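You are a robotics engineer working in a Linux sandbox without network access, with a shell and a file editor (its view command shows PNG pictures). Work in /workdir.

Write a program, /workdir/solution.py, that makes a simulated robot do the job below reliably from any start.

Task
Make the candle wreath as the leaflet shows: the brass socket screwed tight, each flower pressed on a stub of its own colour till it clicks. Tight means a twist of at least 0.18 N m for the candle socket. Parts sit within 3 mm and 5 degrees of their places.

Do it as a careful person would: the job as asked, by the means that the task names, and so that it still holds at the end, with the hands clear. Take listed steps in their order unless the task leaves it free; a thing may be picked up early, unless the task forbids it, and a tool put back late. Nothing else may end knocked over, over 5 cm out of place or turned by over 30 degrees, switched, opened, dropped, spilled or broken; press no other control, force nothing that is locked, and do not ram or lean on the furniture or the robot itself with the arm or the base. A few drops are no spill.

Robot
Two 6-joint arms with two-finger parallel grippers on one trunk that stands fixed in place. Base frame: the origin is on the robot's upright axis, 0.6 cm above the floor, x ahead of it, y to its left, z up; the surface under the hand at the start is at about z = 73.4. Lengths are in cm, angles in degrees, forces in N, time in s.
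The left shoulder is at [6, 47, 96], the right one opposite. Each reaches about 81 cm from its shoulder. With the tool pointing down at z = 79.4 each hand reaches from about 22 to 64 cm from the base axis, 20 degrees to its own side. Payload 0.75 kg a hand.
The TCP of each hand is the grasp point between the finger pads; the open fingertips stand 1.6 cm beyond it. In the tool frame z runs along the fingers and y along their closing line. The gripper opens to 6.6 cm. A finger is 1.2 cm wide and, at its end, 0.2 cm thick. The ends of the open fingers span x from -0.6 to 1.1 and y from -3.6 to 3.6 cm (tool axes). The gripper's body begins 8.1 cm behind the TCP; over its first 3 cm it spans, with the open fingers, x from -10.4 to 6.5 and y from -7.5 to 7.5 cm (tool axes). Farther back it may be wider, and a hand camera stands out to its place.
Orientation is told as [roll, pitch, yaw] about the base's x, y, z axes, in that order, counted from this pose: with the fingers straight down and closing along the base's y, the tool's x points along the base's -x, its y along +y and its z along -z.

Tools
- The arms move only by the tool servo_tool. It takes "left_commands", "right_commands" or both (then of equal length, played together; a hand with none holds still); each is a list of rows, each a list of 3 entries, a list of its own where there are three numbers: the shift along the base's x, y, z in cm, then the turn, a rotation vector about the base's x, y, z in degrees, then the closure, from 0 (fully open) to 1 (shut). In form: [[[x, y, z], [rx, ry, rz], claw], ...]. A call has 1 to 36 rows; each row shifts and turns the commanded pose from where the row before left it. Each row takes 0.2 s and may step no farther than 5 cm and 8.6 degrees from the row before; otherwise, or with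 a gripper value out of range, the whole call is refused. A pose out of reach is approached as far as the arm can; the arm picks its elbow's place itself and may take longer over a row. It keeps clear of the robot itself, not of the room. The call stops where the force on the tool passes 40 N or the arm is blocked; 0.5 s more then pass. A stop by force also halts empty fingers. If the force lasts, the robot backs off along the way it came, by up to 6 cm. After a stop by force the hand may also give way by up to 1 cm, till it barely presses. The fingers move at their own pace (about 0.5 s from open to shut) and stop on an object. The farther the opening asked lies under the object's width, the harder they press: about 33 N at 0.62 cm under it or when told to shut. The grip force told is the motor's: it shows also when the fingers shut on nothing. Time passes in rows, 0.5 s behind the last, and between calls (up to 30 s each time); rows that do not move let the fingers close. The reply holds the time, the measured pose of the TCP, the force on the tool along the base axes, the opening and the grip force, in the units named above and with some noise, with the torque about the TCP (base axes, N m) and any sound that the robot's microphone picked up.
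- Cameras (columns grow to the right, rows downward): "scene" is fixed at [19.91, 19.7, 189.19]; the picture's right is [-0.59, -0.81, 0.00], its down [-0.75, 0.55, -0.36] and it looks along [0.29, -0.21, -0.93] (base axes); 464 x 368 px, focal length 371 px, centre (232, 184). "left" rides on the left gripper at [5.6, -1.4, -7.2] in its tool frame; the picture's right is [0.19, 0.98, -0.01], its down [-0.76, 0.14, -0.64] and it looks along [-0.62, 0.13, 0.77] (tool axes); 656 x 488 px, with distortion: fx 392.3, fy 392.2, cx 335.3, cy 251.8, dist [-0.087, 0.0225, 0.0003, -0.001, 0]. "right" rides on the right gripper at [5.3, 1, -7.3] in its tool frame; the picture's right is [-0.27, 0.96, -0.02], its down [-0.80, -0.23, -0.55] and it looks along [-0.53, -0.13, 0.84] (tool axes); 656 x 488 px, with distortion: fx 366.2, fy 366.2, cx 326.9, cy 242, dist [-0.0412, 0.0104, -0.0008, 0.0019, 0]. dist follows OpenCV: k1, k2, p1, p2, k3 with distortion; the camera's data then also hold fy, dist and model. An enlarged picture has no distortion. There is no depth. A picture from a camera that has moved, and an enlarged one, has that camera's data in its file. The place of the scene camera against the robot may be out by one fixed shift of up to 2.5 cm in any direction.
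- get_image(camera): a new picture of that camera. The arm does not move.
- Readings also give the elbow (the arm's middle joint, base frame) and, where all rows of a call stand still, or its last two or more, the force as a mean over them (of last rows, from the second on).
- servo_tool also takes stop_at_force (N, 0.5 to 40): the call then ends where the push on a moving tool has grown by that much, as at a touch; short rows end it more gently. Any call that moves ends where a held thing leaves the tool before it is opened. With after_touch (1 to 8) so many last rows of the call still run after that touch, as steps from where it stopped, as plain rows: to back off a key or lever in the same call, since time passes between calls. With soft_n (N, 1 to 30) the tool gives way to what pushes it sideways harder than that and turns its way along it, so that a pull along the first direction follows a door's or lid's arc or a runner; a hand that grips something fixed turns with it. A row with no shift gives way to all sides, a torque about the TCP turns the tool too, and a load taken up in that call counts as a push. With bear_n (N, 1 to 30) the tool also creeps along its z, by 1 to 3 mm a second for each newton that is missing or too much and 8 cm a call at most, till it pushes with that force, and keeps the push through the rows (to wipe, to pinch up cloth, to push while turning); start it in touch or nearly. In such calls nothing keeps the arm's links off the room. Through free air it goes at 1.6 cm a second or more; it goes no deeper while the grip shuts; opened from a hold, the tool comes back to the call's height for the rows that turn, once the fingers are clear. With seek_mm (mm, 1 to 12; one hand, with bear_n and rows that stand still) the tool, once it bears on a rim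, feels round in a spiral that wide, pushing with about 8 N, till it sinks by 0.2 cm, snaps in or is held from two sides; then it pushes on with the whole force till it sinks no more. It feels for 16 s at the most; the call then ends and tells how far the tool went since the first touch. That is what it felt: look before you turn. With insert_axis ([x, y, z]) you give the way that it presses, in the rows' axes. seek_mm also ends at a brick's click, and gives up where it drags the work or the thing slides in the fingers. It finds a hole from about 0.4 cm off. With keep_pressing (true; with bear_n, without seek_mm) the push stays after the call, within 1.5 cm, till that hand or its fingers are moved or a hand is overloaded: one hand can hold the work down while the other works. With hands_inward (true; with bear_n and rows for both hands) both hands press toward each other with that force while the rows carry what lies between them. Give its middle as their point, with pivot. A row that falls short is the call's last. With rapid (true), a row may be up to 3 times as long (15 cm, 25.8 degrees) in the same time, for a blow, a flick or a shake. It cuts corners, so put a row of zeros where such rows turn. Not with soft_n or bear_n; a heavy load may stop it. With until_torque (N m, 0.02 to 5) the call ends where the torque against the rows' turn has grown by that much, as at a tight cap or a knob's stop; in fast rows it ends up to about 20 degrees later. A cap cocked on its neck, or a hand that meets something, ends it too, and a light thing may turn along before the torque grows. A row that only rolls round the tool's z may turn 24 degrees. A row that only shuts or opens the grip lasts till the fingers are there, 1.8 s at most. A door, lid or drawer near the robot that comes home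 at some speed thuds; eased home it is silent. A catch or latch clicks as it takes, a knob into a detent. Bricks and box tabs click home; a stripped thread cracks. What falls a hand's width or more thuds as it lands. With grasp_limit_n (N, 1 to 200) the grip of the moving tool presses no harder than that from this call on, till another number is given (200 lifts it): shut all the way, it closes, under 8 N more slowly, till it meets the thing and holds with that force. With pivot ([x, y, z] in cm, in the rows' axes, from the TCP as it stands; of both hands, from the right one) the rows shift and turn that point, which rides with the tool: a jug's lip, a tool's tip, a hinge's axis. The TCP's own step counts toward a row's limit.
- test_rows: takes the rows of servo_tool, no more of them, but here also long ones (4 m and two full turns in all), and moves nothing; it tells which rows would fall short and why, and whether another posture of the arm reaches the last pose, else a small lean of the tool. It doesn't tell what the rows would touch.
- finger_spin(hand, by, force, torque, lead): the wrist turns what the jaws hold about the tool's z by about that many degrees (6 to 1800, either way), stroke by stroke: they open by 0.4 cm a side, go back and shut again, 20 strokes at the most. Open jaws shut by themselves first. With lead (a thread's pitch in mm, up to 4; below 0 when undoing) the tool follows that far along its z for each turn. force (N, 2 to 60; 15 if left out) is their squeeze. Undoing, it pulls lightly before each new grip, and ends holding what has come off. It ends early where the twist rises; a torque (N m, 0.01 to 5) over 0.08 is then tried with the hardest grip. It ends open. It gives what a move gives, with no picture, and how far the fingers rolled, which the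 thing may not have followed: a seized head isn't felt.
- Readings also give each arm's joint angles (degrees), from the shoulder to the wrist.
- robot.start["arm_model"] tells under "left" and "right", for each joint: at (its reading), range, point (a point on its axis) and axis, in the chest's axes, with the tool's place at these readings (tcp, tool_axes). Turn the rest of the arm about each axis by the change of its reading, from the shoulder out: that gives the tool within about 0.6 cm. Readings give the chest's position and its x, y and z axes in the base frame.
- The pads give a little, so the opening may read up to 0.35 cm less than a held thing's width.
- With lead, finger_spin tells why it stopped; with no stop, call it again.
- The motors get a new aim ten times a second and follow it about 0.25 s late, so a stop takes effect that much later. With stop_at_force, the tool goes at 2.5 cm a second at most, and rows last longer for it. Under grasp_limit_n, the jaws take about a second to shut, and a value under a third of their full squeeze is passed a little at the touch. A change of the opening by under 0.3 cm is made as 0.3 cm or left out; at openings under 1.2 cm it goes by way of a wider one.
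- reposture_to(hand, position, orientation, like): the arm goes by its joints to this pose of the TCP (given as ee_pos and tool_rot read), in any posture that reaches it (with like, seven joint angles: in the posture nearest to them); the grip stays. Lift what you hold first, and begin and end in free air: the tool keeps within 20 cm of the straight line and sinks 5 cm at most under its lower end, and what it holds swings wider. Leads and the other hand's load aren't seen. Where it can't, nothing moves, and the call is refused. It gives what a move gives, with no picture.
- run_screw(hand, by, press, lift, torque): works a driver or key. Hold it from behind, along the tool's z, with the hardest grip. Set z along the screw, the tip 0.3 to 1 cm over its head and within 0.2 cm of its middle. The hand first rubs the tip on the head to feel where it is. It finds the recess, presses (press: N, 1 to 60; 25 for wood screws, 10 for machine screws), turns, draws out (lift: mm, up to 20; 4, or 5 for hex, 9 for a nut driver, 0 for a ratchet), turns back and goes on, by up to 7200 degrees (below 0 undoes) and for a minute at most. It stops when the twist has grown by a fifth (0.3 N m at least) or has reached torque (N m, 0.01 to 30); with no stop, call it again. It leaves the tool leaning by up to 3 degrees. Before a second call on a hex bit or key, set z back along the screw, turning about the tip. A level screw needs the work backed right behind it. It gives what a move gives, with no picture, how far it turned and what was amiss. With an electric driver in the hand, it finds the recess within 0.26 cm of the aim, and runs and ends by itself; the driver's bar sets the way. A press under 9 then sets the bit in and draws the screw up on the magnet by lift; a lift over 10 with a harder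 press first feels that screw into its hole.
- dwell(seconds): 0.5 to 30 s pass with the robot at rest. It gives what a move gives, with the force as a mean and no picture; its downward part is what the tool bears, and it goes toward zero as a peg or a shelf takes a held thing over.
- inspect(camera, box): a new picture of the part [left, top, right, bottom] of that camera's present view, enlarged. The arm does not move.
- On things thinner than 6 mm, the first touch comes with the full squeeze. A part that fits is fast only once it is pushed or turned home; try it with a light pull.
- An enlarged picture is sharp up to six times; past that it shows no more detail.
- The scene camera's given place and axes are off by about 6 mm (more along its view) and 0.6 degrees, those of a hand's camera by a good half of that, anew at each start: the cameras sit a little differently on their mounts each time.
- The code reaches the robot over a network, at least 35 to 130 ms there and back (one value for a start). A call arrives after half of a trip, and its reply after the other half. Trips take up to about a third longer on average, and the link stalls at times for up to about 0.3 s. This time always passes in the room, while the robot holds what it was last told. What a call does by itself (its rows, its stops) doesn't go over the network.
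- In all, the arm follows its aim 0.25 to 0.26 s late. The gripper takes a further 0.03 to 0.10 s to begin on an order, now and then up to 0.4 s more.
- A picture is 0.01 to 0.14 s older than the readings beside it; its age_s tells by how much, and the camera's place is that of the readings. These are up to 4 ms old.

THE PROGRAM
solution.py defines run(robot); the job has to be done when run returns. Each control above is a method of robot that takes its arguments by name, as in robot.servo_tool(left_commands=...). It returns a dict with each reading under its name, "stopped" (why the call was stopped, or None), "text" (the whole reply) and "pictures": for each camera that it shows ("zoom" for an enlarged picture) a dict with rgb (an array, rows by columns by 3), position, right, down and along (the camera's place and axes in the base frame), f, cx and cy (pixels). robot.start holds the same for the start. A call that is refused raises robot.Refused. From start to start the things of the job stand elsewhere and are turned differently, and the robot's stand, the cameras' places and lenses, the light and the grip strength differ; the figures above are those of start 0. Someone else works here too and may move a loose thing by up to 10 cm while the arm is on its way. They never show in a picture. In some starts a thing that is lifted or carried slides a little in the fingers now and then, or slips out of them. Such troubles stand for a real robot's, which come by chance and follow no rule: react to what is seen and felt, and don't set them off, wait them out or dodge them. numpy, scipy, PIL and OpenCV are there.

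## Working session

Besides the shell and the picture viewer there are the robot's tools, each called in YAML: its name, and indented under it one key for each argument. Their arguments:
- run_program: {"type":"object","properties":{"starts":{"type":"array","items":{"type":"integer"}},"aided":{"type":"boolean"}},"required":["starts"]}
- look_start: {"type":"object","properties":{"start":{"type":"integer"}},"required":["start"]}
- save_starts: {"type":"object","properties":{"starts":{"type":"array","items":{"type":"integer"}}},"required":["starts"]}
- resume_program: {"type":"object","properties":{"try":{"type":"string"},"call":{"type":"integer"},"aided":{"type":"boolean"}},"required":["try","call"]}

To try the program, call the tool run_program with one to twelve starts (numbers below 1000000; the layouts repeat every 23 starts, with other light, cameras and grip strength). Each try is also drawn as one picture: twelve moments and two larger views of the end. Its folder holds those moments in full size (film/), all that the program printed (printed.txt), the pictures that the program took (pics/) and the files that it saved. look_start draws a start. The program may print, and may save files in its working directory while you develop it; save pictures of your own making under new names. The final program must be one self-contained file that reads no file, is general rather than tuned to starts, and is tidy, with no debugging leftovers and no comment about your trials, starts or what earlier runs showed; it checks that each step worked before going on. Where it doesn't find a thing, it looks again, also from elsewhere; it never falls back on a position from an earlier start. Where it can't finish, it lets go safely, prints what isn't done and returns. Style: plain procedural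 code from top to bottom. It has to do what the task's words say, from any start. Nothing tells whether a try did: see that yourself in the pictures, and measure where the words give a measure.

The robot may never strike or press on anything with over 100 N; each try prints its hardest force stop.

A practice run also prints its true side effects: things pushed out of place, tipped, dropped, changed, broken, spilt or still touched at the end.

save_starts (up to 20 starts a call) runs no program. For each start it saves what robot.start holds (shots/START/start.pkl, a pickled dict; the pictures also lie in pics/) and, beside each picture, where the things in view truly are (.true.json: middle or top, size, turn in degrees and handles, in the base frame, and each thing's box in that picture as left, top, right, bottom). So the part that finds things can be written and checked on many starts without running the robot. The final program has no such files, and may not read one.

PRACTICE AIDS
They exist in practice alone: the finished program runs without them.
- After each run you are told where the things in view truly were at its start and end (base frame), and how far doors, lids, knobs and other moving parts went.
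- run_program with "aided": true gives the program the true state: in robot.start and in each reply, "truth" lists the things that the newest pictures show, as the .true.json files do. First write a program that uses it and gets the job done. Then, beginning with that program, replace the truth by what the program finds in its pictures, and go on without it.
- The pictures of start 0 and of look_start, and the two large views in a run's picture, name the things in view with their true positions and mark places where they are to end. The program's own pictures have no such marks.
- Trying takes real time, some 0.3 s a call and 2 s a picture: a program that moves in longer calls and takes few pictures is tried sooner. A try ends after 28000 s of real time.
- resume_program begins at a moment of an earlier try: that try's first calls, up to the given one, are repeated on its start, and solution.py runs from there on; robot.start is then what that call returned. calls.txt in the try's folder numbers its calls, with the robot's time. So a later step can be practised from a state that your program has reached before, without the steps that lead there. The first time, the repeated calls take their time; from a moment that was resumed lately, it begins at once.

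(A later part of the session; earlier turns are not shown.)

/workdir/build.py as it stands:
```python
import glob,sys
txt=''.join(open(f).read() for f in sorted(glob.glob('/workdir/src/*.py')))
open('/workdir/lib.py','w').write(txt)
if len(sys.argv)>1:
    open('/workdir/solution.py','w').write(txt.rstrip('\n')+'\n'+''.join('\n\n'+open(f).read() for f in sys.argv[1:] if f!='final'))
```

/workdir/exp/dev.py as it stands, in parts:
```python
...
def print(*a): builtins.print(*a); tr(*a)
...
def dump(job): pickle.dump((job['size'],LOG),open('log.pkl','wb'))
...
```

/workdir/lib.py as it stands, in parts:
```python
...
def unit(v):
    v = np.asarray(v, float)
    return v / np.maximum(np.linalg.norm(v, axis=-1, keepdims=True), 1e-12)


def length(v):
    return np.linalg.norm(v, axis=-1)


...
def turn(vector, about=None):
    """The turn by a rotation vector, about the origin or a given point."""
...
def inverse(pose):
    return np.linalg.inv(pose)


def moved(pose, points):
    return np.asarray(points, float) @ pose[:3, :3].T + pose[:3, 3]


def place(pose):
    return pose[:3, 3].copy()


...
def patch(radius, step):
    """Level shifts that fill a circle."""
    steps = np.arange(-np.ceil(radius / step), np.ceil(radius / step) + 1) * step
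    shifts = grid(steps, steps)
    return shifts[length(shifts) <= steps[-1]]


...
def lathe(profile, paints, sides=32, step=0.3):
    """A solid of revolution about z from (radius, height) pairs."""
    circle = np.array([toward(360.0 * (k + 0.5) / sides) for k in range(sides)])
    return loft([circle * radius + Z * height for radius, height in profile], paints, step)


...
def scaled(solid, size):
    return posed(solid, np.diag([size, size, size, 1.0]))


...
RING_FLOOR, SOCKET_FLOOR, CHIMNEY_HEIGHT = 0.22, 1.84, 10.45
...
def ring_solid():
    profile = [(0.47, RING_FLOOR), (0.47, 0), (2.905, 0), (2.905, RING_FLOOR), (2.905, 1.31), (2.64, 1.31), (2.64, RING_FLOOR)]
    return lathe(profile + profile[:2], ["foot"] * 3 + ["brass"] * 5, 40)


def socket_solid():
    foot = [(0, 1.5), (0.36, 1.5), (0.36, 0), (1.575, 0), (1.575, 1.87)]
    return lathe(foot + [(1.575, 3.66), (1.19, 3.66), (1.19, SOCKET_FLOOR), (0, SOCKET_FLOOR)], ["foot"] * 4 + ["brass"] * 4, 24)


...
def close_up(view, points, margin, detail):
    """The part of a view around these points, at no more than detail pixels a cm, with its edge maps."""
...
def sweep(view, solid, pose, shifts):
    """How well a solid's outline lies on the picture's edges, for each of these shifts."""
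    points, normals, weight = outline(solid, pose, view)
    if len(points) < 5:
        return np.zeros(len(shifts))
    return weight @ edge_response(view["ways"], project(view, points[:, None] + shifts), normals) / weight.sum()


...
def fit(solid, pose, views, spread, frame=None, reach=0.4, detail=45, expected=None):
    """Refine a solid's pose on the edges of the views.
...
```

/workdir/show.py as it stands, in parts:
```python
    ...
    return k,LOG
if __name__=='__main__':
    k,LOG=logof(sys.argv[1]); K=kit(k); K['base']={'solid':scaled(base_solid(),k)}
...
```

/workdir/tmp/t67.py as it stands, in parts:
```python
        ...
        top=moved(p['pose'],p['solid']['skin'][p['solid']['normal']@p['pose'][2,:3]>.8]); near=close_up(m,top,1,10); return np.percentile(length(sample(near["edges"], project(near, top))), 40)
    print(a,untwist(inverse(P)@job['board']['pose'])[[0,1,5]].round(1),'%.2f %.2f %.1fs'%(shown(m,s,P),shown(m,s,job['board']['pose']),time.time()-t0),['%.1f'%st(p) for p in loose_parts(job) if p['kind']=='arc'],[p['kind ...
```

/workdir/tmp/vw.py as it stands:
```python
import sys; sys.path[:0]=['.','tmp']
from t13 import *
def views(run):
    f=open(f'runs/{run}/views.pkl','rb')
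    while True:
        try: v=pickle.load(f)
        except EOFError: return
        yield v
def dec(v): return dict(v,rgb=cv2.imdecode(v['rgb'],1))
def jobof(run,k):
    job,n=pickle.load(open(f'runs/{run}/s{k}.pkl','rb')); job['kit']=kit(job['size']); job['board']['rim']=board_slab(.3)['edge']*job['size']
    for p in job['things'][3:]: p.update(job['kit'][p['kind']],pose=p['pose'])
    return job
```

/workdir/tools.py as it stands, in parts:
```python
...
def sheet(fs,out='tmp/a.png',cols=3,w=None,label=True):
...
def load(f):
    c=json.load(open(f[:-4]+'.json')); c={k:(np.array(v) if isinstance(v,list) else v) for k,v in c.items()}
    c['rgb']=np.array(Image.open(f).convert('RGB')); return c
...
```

View /workdir/tmp/a.png

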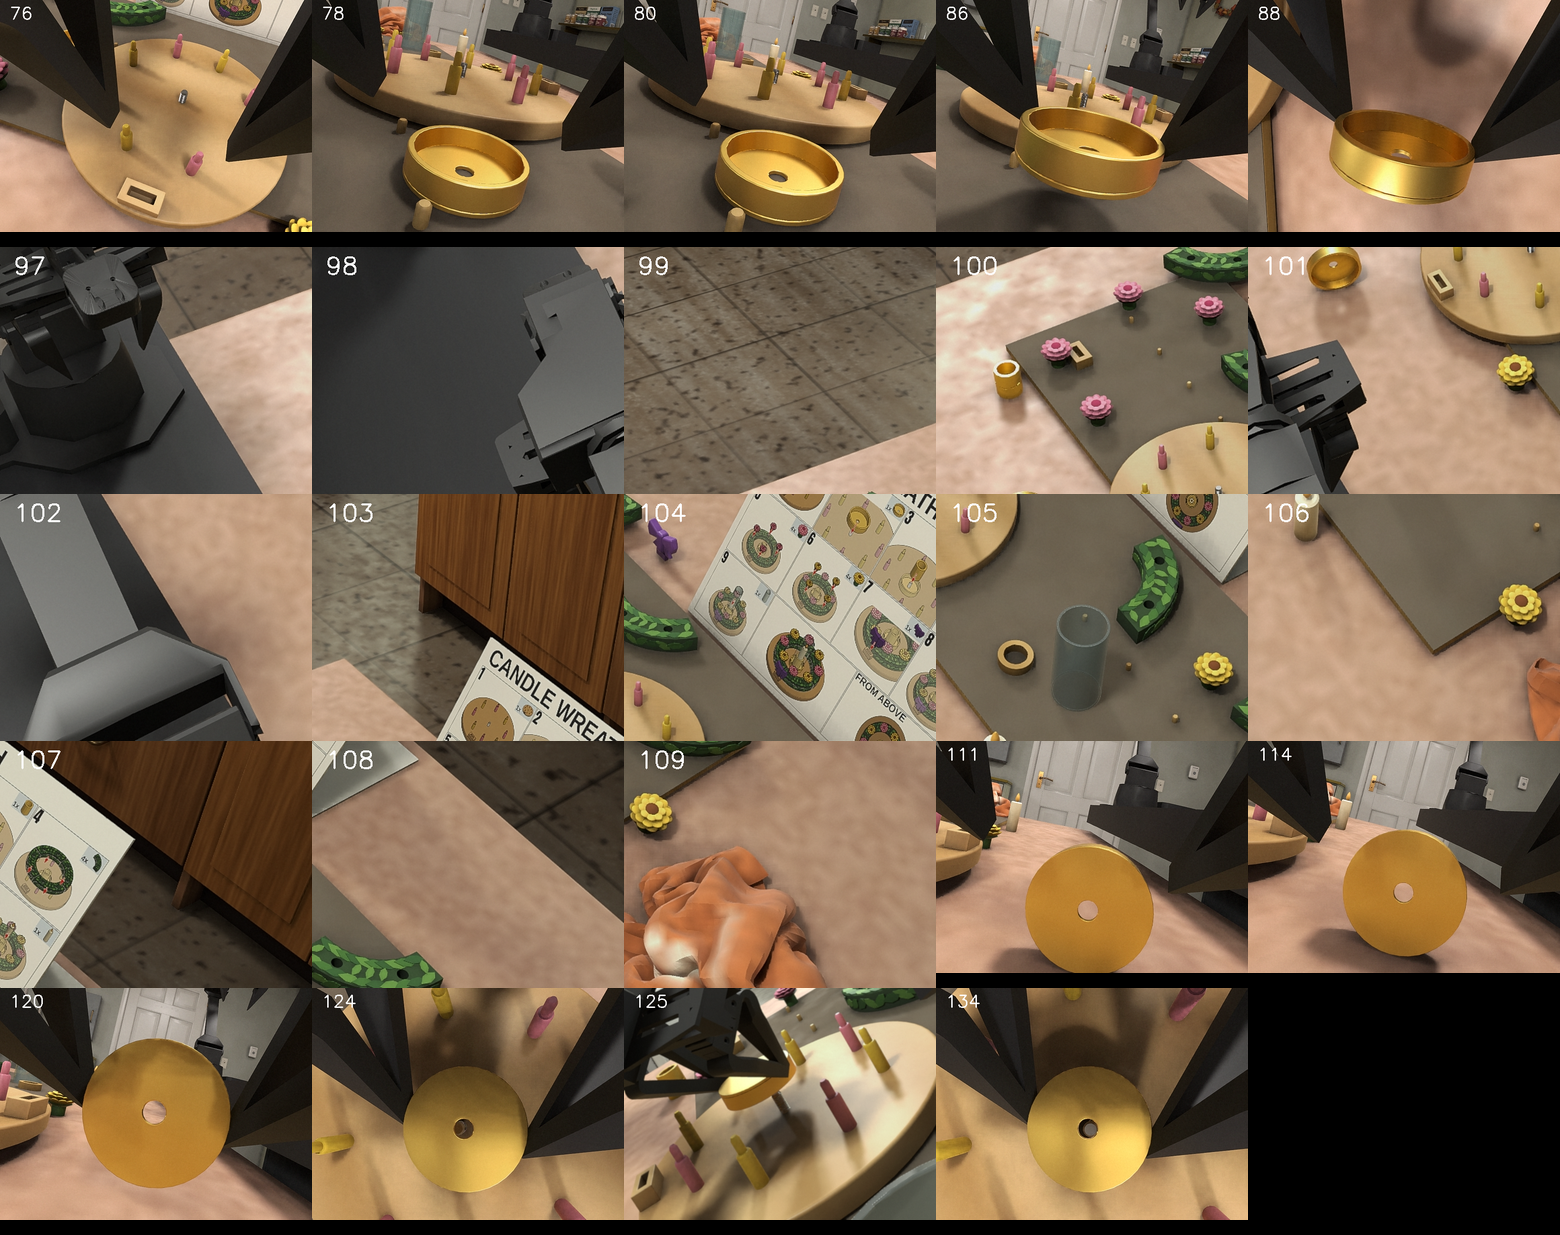

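```bash
cd /workdir; cat src/30_vision.py src/65_watching.py; sed -n 1,45p src/25_models.py
```

```text
# ---------------------------------------------------------------- fitting solids to pictures
# A view holds a picture ("rgb"), its camera's pose and pinhole ("f", "c") and the triangles of
# whatever is known to stand in the way ("screens").

SHOWN = 0.25


def as_view(picture):
    pose = shift(picture["position"])
    axes = np.array([picture["right"], picture["down"], picture["along"]], float).T
    pose[:3, :3] = Rotation.from_matrix(axes).as_matrix()
    return {"rgb": np.asarray(picture["rgb"], np.uint8), "pose": pose, "f": float(picture["f"]),
            "c": np.array([picture["cx"], picture["cy"]], float) - 0.5, "screens": np.zeros((0, 3, 3))}


def project(view, points):
    local = (np.asarray(points, float) - view["pose"][:3, 3]) @ view["pose"][:3, :3]
    return view["f"] * local[..., :2] / np.maximum(local[..., 2:], 1e-3) + view["c"]


def on_level(view, pixels, height):
    """Where the rays through these pixels meet a level plane."""
    flat = (np.asarray(pixels, float) - view["c"]) / view["f"]
    rays = np.concatenate([flat, np.ones_like(flat[..., :1])], axis=-1) @ view["pose"][:3, :3].T
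    eye = place(view["pose"])
    return eye + rays * (height - eye[2]) / np.minimum(rays[..., 2:], -1e-3)


def in_picture(view, pixels, border=2):
    rows, columns = view["rgb"].shape[:2]
    return np.all((pixels >= border) & (pixels <= [columns - 1 - border, rows - 1 - border]), axis=-1)


def sample(image, pixels):
    count = pixels.size // 2
    values = cv2.remap(image, np.resize(pixels.astype(np.float32), (count // 256 + 1, 256, 2)), None, cv2.INTER_LINEAR)
    return values.reshape(-1, *image.shape[2:])[:count].reshape(pixels.shape[:-1] + image.shape[2:])


def hidden(eye, points, faces, slack=0.12):
    """Which points lie behind any of the triangles."""
    behind = np.zeros(len(points), bool)
    a, b, c = corners = (faces - eye).transpose(1, 0, 2)
    middle = corners.mean(0)
    radius = length(corners - middle).max(0) / length(middle)
    spread, middle = np.where(radius < 1, np.arcsin(np.minimum(radius, 1)), np.pi), unit(middle)
    sides = np.array([np.cross(b, c), np.cross(c, a), np.cross(a, b)])
    volume = (sides[2] * c).sum(1)
    sides = (sides / np.where(np.abs(volume) < 1e-9, 1e-9, volume)[:, None]).astype(np.float32)
    for first in range(0, len(points), 150):
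        rays = points[first:first + 150] - eye
        axis = unit(unit(rays).mean(0))
        cone = np.arccos(np.clip((unit(rays) @ axis).min(), -1, 1))
        near = np.arccos(np.clip(middle @ axis, -1, 1)) < cone + spread
        u, v, w = sides[:, near] @ (rays - slack * unit(rays)).T.astype(np.float32)
        behind[first:first + 150] = ((u > 0) & (v > 0) & (w > 0) & (u + v + w > 1)).any(0)
    return behind


def outline(solid, pose, view):
    """The visible edge points of a solid, with their normals in the picture and their lengths."""
    eye = moved(inverse(pose), place(view["pose"]))
    look = unit(eye - solid["edge"])
    one, two = (look * solid["one"]).sum(1), (look * solid["two"]).sum(1)
    i = np.flatnonzero((one * two < 0) | (solid["sharp"] & (one > 0.08) & (two > 0.08)))
    i = i[in_picture(view, project(view, moved(pose, solid["edge"][i])))]
    i = i[~hidden(eye, solid["edge"][i] + 0.02 * unit(solid["one"][i] + solid["two"][i]), solid["faces"])]
    i = i[~hidden(place(view["pose"]), moved(pose, solid["edge"][i]), view["screens"])]
    points = moved(pose, solid["edge"][i])
    run = project(view, points + 0.01 * solid["span"][i] @ pose[:3, :3].T) - project(view, points)
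    weight = length(np.cross(solid["span"][i], look[i])) * np.where(one[i] * two[i] < 0, 1.0, 0.6)
    return points, unit(run[:, ::-1] * [1, -1]), np.minimum(weight, 0.3)


def close_up(view, points, margin, detail):
    """The part of a view around these points, at no more than detail pixels a cm, with its edge maps."""
    per_cm = view["f"] / length(points.mean(0) - place(view["pose"]))
    pixels = project(view, points)
    size = np.array(view["rgb"].shape[1::-1])
    low = np.clip(pixels.min(0) - margin * per_cm - 6, 0, size - 16).astype(int)
    high = np.clip(pixels.max(0) + margin * per_cm + 6, low + 16, size).astype(int)
    rgb = view["rgb"][low[1]:high[1], low[0]:high[0]]
    factor = min(1.0, max(detail / per_cm, 8 / (high - low).min()))
    if factor < 1:
        rgb = cv2.resize(rgb, None, fx=factor, fy=factor, interpolation=cv2.INTER_AREA)
    lab = cv2.cvtColor(rgb.astype(np.float32) / 255, cv2.COLOR_RGB2Lab) * np.float32([0.7, 1, 1])
    lab = cv2.GaussianBlur(lab, (0, 0), 0.7)
    gx, gy = cv2.Scharr(lab, cv2.CV_32F, 1, 0) / 32, cv2.Scharr(lab, cv2.CV_32F, 0, 1) / 32
    xx, yy, xy = (gx * gx).sum(2), (gy * gy).sum(2), (gx * gy).sum(2)
    edges = np.dstack([xx - yy, 2 * xy])
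    faint = np.float32(np.clip(8 * np.percentile(xx + yy, 30), 0.3, 1.5))
    return dict(view, rgb=rgb, f=view["f"] * factor, c=(view["c"] - low + 0.5) * factor - 0.5,
                per_cm=per_cm * factor, edges=edges, ways=edges / (xx + yy + faint)[..., None])


def edge_response(field, pixels, normals):
    """How much of an edge with these normals the field has at these pixels (points by trials)."""
    value = sample(field, pixels)
    nx, ny = normals[:, :1], normals[:, 1:]
    return value[..., 0] * (nx * nx - ny * ny) + value[..., 1] * 2 * nx * ny


def sweep(view, solid, pose, shifts):
    """How well a solid's outline lies on the picture's edges, for each of these shifts."""
    points, normals, weight = outline(solid, pose, view)
    if len(points) < 5:
        return np.zeros(len(shifts))
    return weight @ edge_response(view["ways"], project(view, points[:, None] + shifts), normals) / weight.sum()


def shown(view, solid, pose):
    """How clearly a view shows a solid's outline at this pose, from about 0 to 1."""
    return sweep(close_up(view, moved(pose, solid["skin"][::5]), 1, 10), solid, pose, np.zeros((1, 3)))[0]


def edges_near(view, pixels, normals, reach):
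    """The offsets along the normals at which the picture has edges, and how clear these are."""
    steps = np.arange(-np.ceil(reach) - 1, np.ceil(reach) + 1.1, 0.5)
    across = pixels[:, None] + steps[None, :, None] * normals[:, None]
    height = ndimage.gaussian_filter1d(np.sqrt(np.maximum(edge_response(view["edges"], across, normals), 0)), 1.0)
    left, mid, right = height[:, :-2], height[:, 1:-1], height[:, 2:]
    clear = np.maximum(edge_response(view["ways"], across[:, 1:-1], normals), 0) ** 2 * ((mid > left) & (mid >= right))
    clear *= np.minimum(1, 2.5 * mid / (ndimage.maximum_filter1d(mid, 15) + 1e-6)) ** 2
    offsets = steps[1:-1] + np.clip(0.25 * (right - left) / np.maximum(2 * mid - left - right, 1e-6), -0.25, 0.25)
    top = np.argsort(-clear, axis=1)[:, :5]
    return np.take_along_axis(offsets, top, 1), np.take_along_axis(clear, top, 1)


def fit(solid, pose, views, spread, frame=None, reach=0.4, detail=45, expected=None):
    """Refine a solid's pose on the edges of the views.

    spread tells how far it may lie from the expected pose: three shifts and three turns in the axes of
    frame and, if given, a change of size. reach is how far the outline may be off at first.
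    Returns the pose, the share of the outline found in each view and the covariance in frame's axes.
    """
    spread = np.maximum(np.r_[spread, 0.0][:7], 1e-6)
    frame = shift(place(pose)) if frame is None else frame
    back = inverse(frame)
    state = np.zeros(7) if expected is None else np.r_[untwist(back @ pose @ inverse(expected) @ frame), 0]
    corners = solid["skin"][::max(1, len(solid["skin"]) // 200)]
    shares, stiffness = np.zeros(len(views)), np.diag(spread ** -2.0)
    while True:
        last = reach * detail <= 3.01
        terms = []
        for k, whole in enumerate(views):
            view = close_up(whole, moved(pose, corners), 2 * reach + 0.4, min(detail, max(14, 7 / reach)))
            points, normals, weight = outline(solid, pose, view)
            if len(points) < 5:
                continue
            pixels = project(view, points)
            width = max(reach * view["per_cm"], 2.5)
            local = moved(back, points)
            nudged = [moved(twist(step), local) for step in np.eye(6) * 1e-3] + [local * 1.001]
            slope = np.array([((project(view, moved(frame, p)) - pixels) * normals).sum(1) * 1e3 for p in nudged]).T
            terms.append((k, slope, *edges_near(view, pixels, normals, 1.5 * width), weight, width))
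        change = np.zeros(7)
        for blur in np.geomspace(0.7, 0.3, 8):
            stiffness, pull = np.diag(spread ** -2.0), -state / spread ** 2
            for k, slope, offsets, clear, weight, width in terms:
                miss = (offsets - (slope @ change)[:, None]) / width
                match = clear * np.exp(-0.5 * (miss / blur) ** 2)
                match *= (weight / (match.sum(1) + 0.15) / (blur * width) ** 2 * 3)[:, None]
                stiffness = stiffness + slope.T @ (slope * match.sum(1)[:, None])
                pull = pull + slope.T @ (match * offsets).sum(1)
                shares[k] = weight @ (np.sqrt(clear) * np.exp(-2 * miss ** 2)).max(1) / weight.sum()
            change = np.linalg.solve(stiffness, pull)
        state += change
        pose = frame @ twist(change) @ np.diag([1 + change[6]] * 3 + [1]) @ back @ pose
        if last:
            return pose, shares, np.linalg.inv(stiffness)[:6, :6]
        reach = max(reach / 2, 3 / detail)


# ---------------------------------------------------------------- watching the work


def among(job, view, *things):
    """The view, with everything else that may hide these things."""
    others = [moved(each["pose"], each["solid"]["faces"]) for each in job["things"]
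              if not any(each is thing for thing in things) and each["kind"] != "chimney"]
    return dict(view, screens=np.concatenate([view["screens"]] + others))


def refit(job, part, views, spread, frame=None, reach=0.5):
    """Refine a part's pose on these views and tell how clearly each of them shows it."""
    clear = [among(job, view, part) for view in views]
    pose = fit(part["solid"], part["pose"], clear, spread, frame, reach)[0]
    if len(part["likes"]) > 2:
        pose = pose @ turn(-Z * turn_vector(inverse(part["pose"]) @ pose)[2])
    part["pose"] = pose
    return np.array([shown(view, part["solid"], pose) for view in clear])


def guess(job, part, views, about, turns, shifts):
    """Turn and shift a part in all these ways and keep the one that the views show best; small ones are likelier."""
    skin = moved(part["pose"], part["solid"]["skin"])
    near = [close_up(among(job, view, part), skin, 3, 9) for view in views]
    poses = [turn(each, about) @ part["pose"] for each in turns]
    scores = np.array([np.mean([sweep(view, part["solid"], pose, shifts) for view in near], axis=0) for pose in poses])
    scores -= length(np.array(turns))[:, None] / 250 + length(shifts) / 15
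    i, j = np.unravel_index(scores.argmax(), scores.shape)
    if length(turns[i]) > 0 or length(shifts[j]) > 0.45:
        part["pose"] = shift(shifts[j]) @ poses[i]


def take_post(job, arm, points, spare=None):
    """Bring a hand's camera where it sees these points from the side and across the other hand's view."""
    target, mate = points.mean(0), other(job, arm)
    postures, ways = viewpoints(arm, target, (19, 24, 30, 38))
    theirs = unit((target - place(mate["tool"] @ mate["eye"])) * [1, 1, 0])
    screens = np.concatenate([moved(pose, piece["faces"]) for piece, pose in arm_hulls(mate, mate["q"], mate["width"])])
    screens = among(job, {"screens": screens}, spare)["screens"]
    cost = (3 * (unit(ways * [1, 1, 0]) @ theirs) ** 2 + 6 * (ways[:, 2] + 0.45) ** 2 + np.linspace(0, 1.2, len(ways))
            + (postures[:, 3] / 150) ** 2 + (postures[:, 5] / 150) ** 2)
    tree, found = obstacles(job, arm), []
    for i in np.argsort(cost):
        if len(found) < 60 and clearance(job, arm, postures[i], tree) >= 2.9:
            found.append((cost[i] + 5 * hidden(place(tool_at(arm, postures[i]) @ arm["eye"]), points, screens).mean(), i))
    for _, i in sorted(found)[:3]:
        try:
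            return travel(job, arm, postures[i])
        except Trouble:
            continue
    raise Trouble("the %s hand finds no place to look from" % arm["hand"])


def put_base(job, pose):
    job["base"]["pose"] = pose
    for part in fitted_parts(job):
        if not any(part is arm["load"] for arm in job["arms"]):
            part["pose"] = pose @ part["seat"]


def assembly(job, kinds):
    """The base with its finished parts of these kinds as one solid, and the things that make it up."""
    parts = [part for part in fitted_parts(job) if part["kind"] in kinds and "finished" in part]
    return joined([job["base"]["solid"]] + [posed(part["solid"], part["seat"]) for part in parts]), [job["base"], *parts]


def watch(job, middle, radius, turned=False):
    """The hands nearby look at a place on the base. The base is measured anew and each camera is placed against it."""
    views = [look(job, arm, middle, radius) for arm in job["arms"] if at_work(arm)]
    solid, things = assembly(job, ("ring", "socket", "arc"))
    clear = [among(job, view, *things) for view in views]
    pose = find_turn(solid, job["base"]["pose"], clear, 0.04) if turned else job["base"]["pose"]
    poses = [fit(solid, pose, clear, [0.4, 0.4, 0, 0, 0, 1.5], shift(middle), reach, 15)[0] for reach in (0.2, 0.8)]
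    scores = np.array([[shown(view, solid, pose) for view in clear] for pose in poses])
    best = scores.sum(1).argmax()
    if scores[best].max() < 1.5 * SHOWN:
        raise Trouble("the base is not where it was")
    put_base(job, poses[best])
    solid, things = assembly(job, ("ring", "socket"))
    seen = [fit(solid, poses[best], [among(job, view, *things)], [0.1] * 3 + [0.3] * 3, shift(middle), 0.2)[0] for view in views]
    return [dict(view, pose=poses[best] @ inverse(each) @ view["pose"]) for view, each in zip(views, seen)]


# ---------------------------------------------------------------- the kit, at its nominal size

BASE_RADIUS, BASE_THICKNESS, STUB_CIRCLE, SLOT_OUT = 12.205, 1.54, 8.02, 11.12
STUB_SHOULDER, STUB_TOP, STUD_TOP, SLOT_TOP = 2.34, 3.47, 1.58, 1.33
RING_FLOOR, SOCKET_FLOOR, CHIMNEY_HEIGHT = 0.22, 1.84, 10.45
STUB_ANGLES = 22.5 + 45.0 * np.arange(8)
BOARD_HALF, BOARD_THICKNESS = np.array([15.03, 43.97]), 1.04


def slot_block(x, y, height):
    steps = [(x, y, 0), (x, y, height), (0.34, 1.045, height), (0.34, 1.045, 0)]
    return loft([np.c_[rectangle(-x, x, -y, y), [z] * 4] for x, y, z in steps], "wood")


def base_disc():
    return lathe([(BASE_RADIUS, -BASE_THICKNESS), (BASE_RADIUS, 0), (0, 0)], "wood", 120, 0.7)


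def base_solid():
    """The wooden base; its origin is the foot of the stud and its slot lies toward -x."""
    stub = lathe([(0, 0), (0.48, 0), (0.48, STUB_SHOULDER), (0.3, STUB_SHOULDER), (0.3, 3.23), (0.18, STUB_TOP),
                  (0, STUB_TOP)], "other", 16)
    stud = lathe([(0, 0), (0.35, 0), (0.35, STUD_TOP), (0, STUD_TOP)], "other", 16)
    stubs = [posed(stub, shift(toward(angle) * STUB_CIRCLE)) for angle in STUB_ANGLES]
    return joined([base_disc(), stud, posed(slot_block(0.78, 1.585, SLOT_TOP), shift(-X * SLOT_OUT))] + stubs)


def board_fittings():
    peg = lathe([(0.28, 0), (0.28, 0.8), (0, 0.8)], "wood", 12)
    cup = lathe([(1.8, 0), (1.8, 1.17), (1.19, 1.17), (1.19, 0)], "wood")
    pegs = [posed(peg, shift([0.49, side * (17.54 + 7.3 * k), 0])) for side in (-1, 1) for k in range(4)]
    return joined(pegs + [posed(cup, shift([-8.52, -18.05, 0])), posed(slot_block(1.1, 1.8, 1.42), shift([-8.5, 36.5, 0]))])


def board_slab(step):
    x, y = BOARD_HALF
    return prism(rectangle(-x, x, -y, y), -BOARD_THICKNESS, 0, "other", step)


def board_solid():
    """The work board with its pegs and holders; its origin is the middle of its top."""
    return joined([board_slab(1.0), board_fittings()])


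def leaflet_solid():
```

```bash
cd /workdir && sed -n 50,70p src/25_models.py; grep -n "def loft" -A32 src/20_solids.py; grep -n "def patch" -A4 src/*.py; cat tmp/t13.py | head -12; ls -la runs/04[01]*/log.pkl runs/03[78]*/log.pkl | awk '{print $5/1e6,$9}' | head -40 | tr '\n' ' '
```

```text
def ring_solid():
    profile = [(0.47, RING_FLOOR), (0.47, 0), (2.905, 0), (2.905, RING_FLOOR), (2.905, 1.31), (2.64, 1.31), (2.64, RING_FLOOR)]
    return lathe(profile + profile[:2], ["foot"] * 3 + ["brass"] * 5, 40)


def socket_solid():
    foot = [(0, 1.5), (0.36, 1.5), (0.36, 0), (1.575, 0), (1.575, 1.87)]
    return lathe(foot + [(1.575, 3.66), (1.19, 3.66), (1.19, SOCKET_FLOOR), (0, SOCKET_FLOOR)], ["foot"] * 4 + ["brass"] * 4, 24)


def arc_solid():
    """A quarter of the wreath; its origin lies under its middle and its outer side toward +x."""
    section = np.array([(6.21, 0), (6.21, 2.1), (9.83, 2.1), (9.83, 0)])
    rings = [section[:, :1] * toward(angle) + section[:, 1:] * Z for angle in np.linspace(-44.2, 44.2, 15)]
    body = loft([np.tile(rings[0].mean(0), (4, 1))] + rings + [np.tile(rings[-1].mean(0), (4, 1))], "green")
    hole = lathe([(0.66, 2.101), (0.56, 2.101), (0.56, 0), (0.66, 0)], "other", 16, 0.2)
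    holes = [posed(hole, shift(toward(angle) * STUB_CIRCLE)) for angle in (-22.5, 22.5)]
    return posed(joined([body] + holes), shift(-X * STUB_CIRCLE))


8:def loft(rings, paints, step=0.3):
9-    """The solid spanned by polygons of equal corner count; one paint, or one for each band."""
10-    a = np.asarray(rings, float)
11-    b = np.roll(a, -1, axis=1)
12-    names = [paints] * (len(a) - 1) if isinstance(paints, str) else paints
13-    paint = np.repeat([PAINTS.index(name) for name in names], a.shape[1]).reshape(len(a) - 1, -1)
14-    cross = np.cross(b[1:] - a[:-1], a[1:] - b[:-1])
15-    normal = unit(cross)
16-    start = np.r_[a[1:-1], a[:-1]].reshape(-1, 3)
17-    span = np.r_[b[1:-1], a[1:]].reshape(-1, 3) - start
18-    one = np.r_[normal[:-1], normal].reshape(-1, 3)
19-    two = np.r_[normal[1:], np.roll(normal, 1, axis=1)].reshape(-1, 3)
20-    bend = (one * two).sum(1)
21-    sharp = (bend < 0.6) | np.r_[paint[:-1] != paint[1:], paint < 0].ravel()
22-    count = np.where(sharp | (bend < 0.9999), np.ceil(length(span) / step - 1e-6), 0).astype(int)
23-    i = np.repeat(np.arange(len(count)), count)
24-    along = (np.arange(len(i)) - (np.cumsum(count) - count)[i] + 0.5) / count[i]
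25-    quads = np.stack([a[:-1], b[:-1], b[1:], a[1:]], axis=2).reshape(-1, 4, 3)
26-    faces = np.r_[quads[:, :3], quads[:, [0, 2, 3]]]
27-    faces = faces[length(np.cross(faces[:, 1] - faces[:, 0], faces[:, 2] - faces[:, 0])) > 1e-6]
28-    area = np.cumsum(length(cross).ravel() / 2)
29-    k = np.arange(int(area[-1] / step ** 2) + 1)
30-    j = np.searchsorted(area, (k + 0.5) * area[-1] / len(k))
31-    u, v = (k * 0.7549 % 1)[:, None], (k * 0.5698 % 1)[:, None]
32-    q = quads[j]
33-    skin = (q[:, 0] * (1 - u) + q[:, 1] * u) * (1 - v) + (q[:, 3] * (1 - u) + q[:, 2] * u) * v
34-    return {"faces": faces, "edge": start[i] + span[i] * along[:, None], "span": span[i] / count[i, None],
35-            "one": one[i], "two": two[i], "sharp": sharp[i],
36-            "skin": skin, "normal": normal.reshape(-1, 3)[j], "paint": paint.ravel()[j]}
37-
38-
39-def lathe(profile, paints, sides=32, step=0.3):
40-    """A solid of revolution about z from (radius, height) pairs."""
src/10_geometry.py:96:def patch(radius, step):
src/10_geometry.py-97-    """Level shifts that fill a circle."""
src/10_geometry.py-98-    steps = np.arange(-np.ceil(radius / step), np.ceil(radius / step) + 1) * step
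src/10_geometry.py-99-    shifts = grid(steps, steps)
src/10_geometry.py-100-    return shifts[length(shifts) <= steps[-1]]
import sys; sys.path[:0]=['.']
from tools import *; import lib as L; from lib import *
import pickle,time
np.set_printoptions(precision=3,suppress=True,linewidth=200)
class Rb: pass
def views(s):
    job=pickle.load(open(f'tmp/job{s}.pkl','rb')); rb=job['robot']=Rb(); V=[]
    for l in pickle.load(open(f'runs/010_start{s}/log.pkl','rb')):
        if 'pic' not in l: continue
        take_readings(job,l['r']); arm=job['arms'][l['h']=='right']; rb.inspect=lambda **k:{'pictures':{'zoom':l['pic']}}
        V.append(look(job,arm))
    return job,V
25.6183 runs/037_start28/log.pkl 27.8851 runs/037_start30/log.pkl 22.4736 runs/037_start46/log.pkl 24.1205 runs/037_start47/log.pkl 28.1719 runs/037_start48/log.pkl 25.5957 runs/037_start49/log.pkl 32.2027 runs/037_start56/log.pkl 26.4382 runs/037_start57/log.pkl 28.7713 runs/038_start69/log.pkl 37.3333 runs/038_start70/log.pkl 30.2046 runs/038_start71/log.pkl 15.0265 runs/038_start73/log.pkl 43.7502 runs/038_start74/log.pkl 28.896 runs/038_start75/log.pkl 26.5872 runs/038_start77/log.pkl 28.504 runs/038_start78/log.pkl 26.1686 runs/040_start12/log.pkl 27.8143 runs/040_start13/log.pkl 23.0583 runs/040_start14/log.pkl 31.9591 runs/040_start15/log.pkl 32.1023 runs/040_start16/log.pkl 30.5866 runs/040_start17/log.pkl 25.8577 runs/040_start18/log.pkl 27.4455 runs/040_start19/log.pkl 29.3352 runs/040_start20/log.pkl 32.4208 runs/040_start21/log.pkl 25.3512 runs/040_start22/log.pkl 27.4338 runs/041_start35/log.pkl 20.375 runs/041_start36/log.pkl 25.0693 runs/041_start37/log.pkl 17.806 runs/041_start42/log.pkl 26.1904 runs/041_start44/log.pkl 16.2458 runs/041_start45/log.pkl 
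```

```bash
cd /workdir && python3 build.py && cat > tmp/t70.py <<'E'
from vw import *
import glob
HOL={"ring":(2.64,RING_FLOOR,1.31),"socket":(1.19,SOCKET_FLOOR,3.66)}
D=[]
for f in sorted(glob.glob('runs/03[78]*/log.pkl')+glob.glob('runs/04[01]*/log.pkl')):
    size,LOG=pickle.load(open(f,'rb'))
    for k,(label,v,th) in enumerate(LOG):
        kind,pose=th[0]
        if kind not in HOL: continue
        r,fl,top=HOL[kind]; v=dec(v)
        solid=scaled(ring_solid() if kind=='ring' else socket_solid(),size)
        mid=moved(pose,Z*top*size/2); face=unit(place(v['pose'])-mid)@pose[:3,2]
        near=close_up(v,moved(pose,solid['skin'][::5]),1.5,60)
        D.append(dict(run=f.split('/')[1],k=k,label=label,kind=kind,pose=pose,size=size,face=face,view={a:near[a] for a in('rgb','pose','f','c','screens')},dist=length(place(v['pose'])-mid),base=th[1][1]))
pickle.dump(D,open('tmp/ways.pkl','wb')); print(len(D))
E
cd /workdir && PYTHONPATH=tmp python3 tmp/t70.py; ls -la tmp/ways.pkl
```

```text
Traceback (most recent call last):
  File "/workdir/tmp/t70.py", line 1, in <module>
    from vw import *
  File "/workdir/tmp/vw.py", line 2, in <module>
    from t13 import *
  File "/workdir/tmp/t13.py", line 2, in <module>
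    from tools import *; import lib as L; from lib import *
    ^^^^^^^^^^^^^^^^^^^
  File "/workdir/tools.py", line 15, in <module>
    import json,cv2
ModuleNotFoundError: No module named 'cv2'
ls: cannot access 'tmp/ways.pkl': No such file or directory
```

```bash
cd /workdir && python3 tmp/t70.py; ls -la tmp/ways.pkl
cat > tmp/t71.py <<'E'
from vw import *
HOL={"ring":(2.64,RING_FLOOR,1.31),"socket":(1.19,SOCKET_FLOOR,3.66)}
D=pickle.load(open('tmp/ways.pkl','rb'))
def stat(d,detail=20,rad=.1):
    r,fl,top=HOL[d['kind']]; s=d['size']
    pose=d['pose'] if d['face']>0 else d['pose']@turn(X*180,Z*top*s/2)
    h=scaled(lathe([(r+.2,top),(r,top),(r,fl),(0,fl)],'brass'),s)
    return sweep(close_up(d['view'],moved(pose,h['skin']),1,detail),h,pose,patch(rad,rad/2)@pose[:3,:3].T).max()
if __name__=='__main__':
  for d in D: d['s']=stat(d)
  pickle.dump([d['s'] for d in D],open('tmp/ways_s.pkl','wb'))
  for kind in HOL:
    for lo,hi in((-1,-.5),(-.5,-.25),(.25,.5),(.5,.8),(.8,1)):
        S=np.array([d['s'] for d in D if d['kind']==kind and lo<d['face']<=hi])
        print(kind,lo,hi,len(S),np.histogram(S,np.arange(-.2,1.01,.1))[0])
E
python3 tmp/t71.py
```

```text
1526
-rw-r--r-- 1 agent agent 430594563 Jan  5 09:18 tmp/ways.pkl
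ring -1 -0.5 14 [0 0 1 0 1 1 3 5 1 2 0 0]
ring -0.5 -0.25 5 [0 0 0 5 0 0 0 0 0 0 0 0]
ring 0.25 0.5 146 [ 0  0  0  0  0 10 38 78 20  0  0  0]
ring 0.5 0.8 114 [ 0  0  1  0  0  5 42 52 11  2  1  0]
ring 0.8 1 293 [  0   2   0   1   0   0   0   7  46 112 107  18]
socket -1 -0.5 2 [0 0 2 0 0 0 0 0 0 0 0 0]
socket -0.5 -0.25 13 [0 0 1 1 2 2 2 2 2 1 0 0]
socket 0.25 0.5 133 [ 0  1  3  8 34 30 19 28 10  0  0  0]
socket 0.5 0.8 231 [ 0  5  5 15 23 46 59 54 23  1  0  0]
socket 0.8 1 521 [  0  18  10   8  13  15  46 197 160  26  28   0]
```

```bash
cd /workdir && cat > tmp/t72.py <<'E'
from t71 import *
def show(sel,cols=12,w=130,lab=lambda d:'%.2f %.1f'%(d['s'],d['face'])):
    ims=[]
    for d in sel:
        im=cv2.resize(np.ascontiguousarray(d['view']['rgb'][::-1,::-1]),(w,w),interpolation=cv2.INTER_AREA)
        cv2.putText(im,lab(d),(2,12),0,.42,(255,255,255)); cv2.putText(im,d['run'][1:3]+'_'+d['run'][9:]+d['label'],(2,w-4),0,.4,(0,255,255)); ims.append(im)
    sheet(ims,cols=cols,w=w,label=False)
if __name__=='__main__':
    for d,s in zip(D,pickle.load(open('tmp/ways_s.pkl','rb'))): d['s']=s
    a=[d for d in D if d['kind']=='ring' and (d['face']<-.25 or (d['face']>.25 and d['s']<.3))]
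    b=[d for d in D if d['kind']=='socket' and d['face']<-.25]
    c=[d for d in D if d['kind']=='socket' and d['face']>.25 and d['s']<.22 and length(moved(inverse(d['base']),place(d['pose']))[:2])>3]
    print(len(a),len(b),len(c)); show(a+b+c[:34])
E
python3 tmp/t72.py
```

```text
23 15 25
```

View /workdir/tmp/a.png

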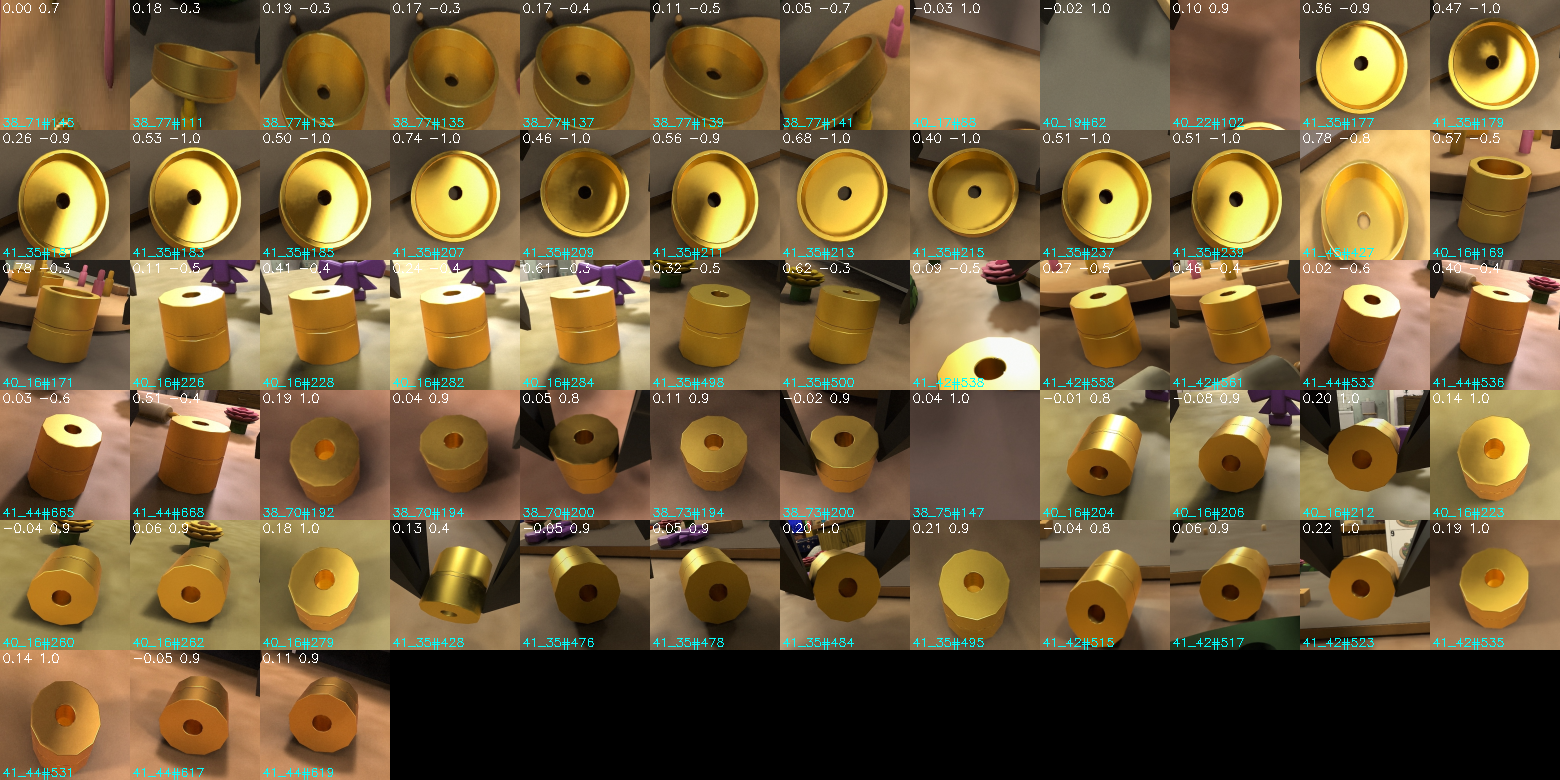

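```bash
cd /workdir && grep -n "def overlook" -A14 src/*.py; grep -n "^def look" -A22 src/45_room.py src/50_calibration.py src/40_arms.py | cut -d: -f2- | cut -c1-170 | head -40
cat > tmp/t73.py <<'E'
from t72 import *
HOLE={'ring':.47,'socket':.4}
KIT={}
def stat2(d):
    r,fl,top=HOL[d['kind']]; s=d['size']; v=d['view']
    key=(d['kind'],s)
    if key not in KIT: KIT[key]=[scaled(x,s) for x in(ring_solid() if d['kind']=='ring' else socket_solid(),lathe([(r+.2,top),(r,top),(r,fl),(0,fl)],'brass',32,.15),lathe([(HOLE[d['kind']],.2),(HOLE[d['kind']],0),(1,0)],'brass',16,.15))]
    solid,h,hole=KIT[key]
    over=d['pose']@turn(X*180,Z*top*s/2)
    to,away=(d['pose'],over) if d['face']>0 else (over,d['pose'])
    out=[]
    for pose,bit in((to,h),(away,hole)):
        pose=fit(solid,pose,[v],[.3]*3+[2]*3,None,.4)[0]
        for det in(20,40): out.append(sweep(close_up(v,moved(pose,solid['skin'][::5]),1,det),bit,pose,np.zeros((1,3)))[0])
        out.append(fit(bit,pose,[v],[.02]*3+[.1]*3,None,.06)[1][0])
    return out
if __name__=='__main__':
    from multiprocessing import Pool
    I=[i for i,d in enumerate(D) if abs(d['face'])>.25 and (length(moved(inverse(d['base']),place(d['pose']))[:2])>3 or moved(inverse(d['base']),place(d['pose']))[2]>2)]
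    with Pool(2) as p: R=p.map(stat2,[D[i] for i in I],20)
    pickle.dump((I,R),open('tmp/ways2.pkl','wb')); print(len(I))
E
time python3 tmp/t73.py
```

```text
src/45_room.py:131:def overlook(job, arm, q, point):
src/45_room.py-132-    """Go as high over a posture, up to 5 cm, as keeps a point well within the hand's picture."""
src/45_room.py-133-    posts = [raised(arm, q, height) for height in range(5, -1, -1)]
src/45_room.py-134-    views = [dict(arm["lens"], pose=tool_at(arm, post) @ arm["eye"]) for post in posts]
src/45_room.py-135-    travel(job, arm, next((post for post, view in zip(posts, views) if in_picture(view, project(view, point), 60)), q))
src/45_room.py-136-
src/45_room.py-137-
src/45_room.py-138-def scene_mosaic(job, zoom=4):
src/45_room.py-139-    """One enlarged picture of the whole work area."""
src/45_room.py-140-    lens = job["scene"]
src/45_room.py-141-    size = np.array(lens["rgb"].shape[1::-1])
src/45_room.py-142-    pixels = project(lens, grid(np.arange(*AREA_X), np.arange(*AREA_Y)) + Z * job["base"]["pose"][2, 3])
src/45_room.py-143-    rgb = np.zeros((size[1] * zoom, size[0] * zoom, 3), np.uint8)
src/45_room.py-144-    whole = dict(lens, rgb=rgb, f=lens["f"] * zoom, c=(lens["c"] + 0.5) * zoom - 0.5)
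src/45_room.py-145-    for tile in np.unique(pixels[in_picture(lens, pixels)] * zoom // size, axis=0):
108:def look(job, arm, middle=None, radius=0.0):
src/45_room.py-109-    """An undistorted picture, enlarged to a ball if one is given."""
src/45_room.py-110-    lens = camera_view(job, arm)
:-1])

src/45_room.py-113-        return picture(job, arm, [0, 0, *size])
src/45_room.py-114-    half = size / 2 * np.clip(2.2 * lens["f"] * radius / length(middle - place(lens["pose"])) / size[1], 1 / 6, 1)
src/45_room.py-115-    centre = np.clip(project(lens, middle), half, size - half)
src/45_room.py-116-    return picture(job, arm, [*(centre - half), *(centre + half)])
src/45_room.py-117-
src/45_room.py-118-

src/45_room.py-120-    """Postures in which the hand's camera sees the target past the fingertips, and the ways it then looks."""
src/45_room.py-121-    ray = unit(FINGERTIP + X * 1.6 - place(arm["eye"]))
src/45_room.py-122-    level = turn_onto(ray, -Z)
src/45_room.py-123-    turns = np.array([turn(Z * bearing) @ turn(-Y * slant) @ turn(Z * roll) @ level for slant in range(10, 80, 10)
src/45_room.py-124-                      for bearing in range(0, 360, 15) for roll in range(0, 360, 30)])
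src/45_room.py-125-    tools = np.concatenate([shift(target) @ turns @ shift(-place(arm["eye"]) - ray * far) for far in distances])
src/45_room.py-126-    q = reach(arm, tools)
, 2] > 37) & (q[:, 4] > 22) & (np.abs(q[:, 3]) < 100) & (np.abs(q[:, 5]) < 140)
3, :3] @ ray
src/45_room.py-129-
src/45_room.py-130-
650
real	0m28.683s
user	0m54.910s
sys	0m0.587s
```

```bash
cd /workdir && cat > tmp/t74.py <<'E'
from t72 import *
I,R=pickle.load(open('tmp/ways2.pkl','rb')); R=np.array(R)
for i,r in zip(I,R): D[i]['r']=r
S=[D[i] for i in I]
for kind in HOL:
  for lo,hi in((.25,.5),(.5,1)):
    M=np.array([d['r'] for d in S if d['kind']==kind and lo<abs(d['face'])<=hi])
    for name,v in(('mouth20',M[:,0]),('mouth40',M[:,1]),('mshare',M[:,2]),('diff40',M[:,1]-M[:,4]),('dshare',M[:,2]-M[:,5])):
        print(kind,lo,name,np.histogram(v,np.arange(-1,1.01,.1))[0])
sel=sorted([d for d in S if d['r'][2]-d['r'][5]<.15 and d['kind']=='socket'],key=lambda d:d['r'][5]-d['r'][2])[:48]+sorted([d for d in S if d['kind']=='ring'],key=lambda d:d['r'][2])[:24]
show(sel,lab=lambda d:'%.2f %.2f %.1f'%(d['r'][2],d['r'][5],d['face']))
E
python3 tmp/t74.py
```

```text
ring 0.25 mouth20 [ 0  0  0  0  0  0  0  0  0  0  0  3  2  7 20 23  2  0  0  0]
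ring 0.25 mouth40 [ 0  0  0  0  0  0  0  0  0  0  0  5  0 10 20 21  1  0  0  0]
ring 0.25 mshare [ 0  0  0  0  0  0  0  0  0  0  0  5  0 10 25 17  0  0  0  0]
ring 0.25 diff40 [ 0  0  0  0  0  1  0  2  0  0  1  1  7 11 15 11  5  3  0  0]
ring 0.25 dshare [ 0  0  0  0  0  0  1  0  2  0  1  2  7 18 26  0  0  0  0  0]
ring 0.5 mouth20 [ 0  0  0  0  0  0  0  0  0  2  0  2  0  2 13 23 47 62 70 14]
ring 0.5 mouth40 [ 0  0  0  0  0  0  0  0  0  1  2  1  0  0 13 31 51 71 60  5]
ring 0.5 mshare [ 0  0  0  0  0  0  0  0  0  0  2  2  0  0 21 70 60 68 12  0]
ring 0.5 diff40 [ 0  0  0  0  0  1  4  1  1 21  9  3  4  9 28 30 30 24 33 30]
ring 0.5 dshare [ 0  0  0  0  0  1  4  0  4 10 12  6  7 17 57 46 53 18  0  0]
socket 0.25 mouth20 [ 0  0  0  0  0  0  0  0  1  2  6 13 25 16 11 11  2  1  0  0]
socket 0.25 mouth40 [ 0  0  0  0  0  0  0  0  0  3  7 19 19 23  7  8  2  0  0  0]
socket 0.25 mshare [ 0  0  0  0  0  0  0  0  0  0  5  9 20 25 24  5  0  0  0  0]
socket 0.25 diff40 [ 0  0  5  3  4  1  4  4  3  2  7 13 13  7  9  9  1  2  1  0]
socket 0.25 dshare [ 0  0  0  3  5  6  2  6  1  3  7 10 20 16  7  2  0  0  0  0]
socket 0.5 mouth20 [ 0  0  0  0  0  0  0  0  2 14  6 10  7  9 26 94 49 22 31  0]
socket 0.5 mouth40 [ 0  0  0  0  0  0  0  0  0 15  7 14  8  7 47 88 38 27 19  0]
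socket 0.5 mshare [ 0  0  0  0  0  0  0  0  0  0 23 14 12  8 81 94 33  5  0  0]
socket 0.5 diff40 [ 0  1  2  5  4  4  8  8  3  4  5  5  4 15 45 79 44 23 10  1]
socket 0.5 dshare [  0   0   0   1   1   6  10   9   4   7   5  10   2  26 127  42  19   1   0   0]
```

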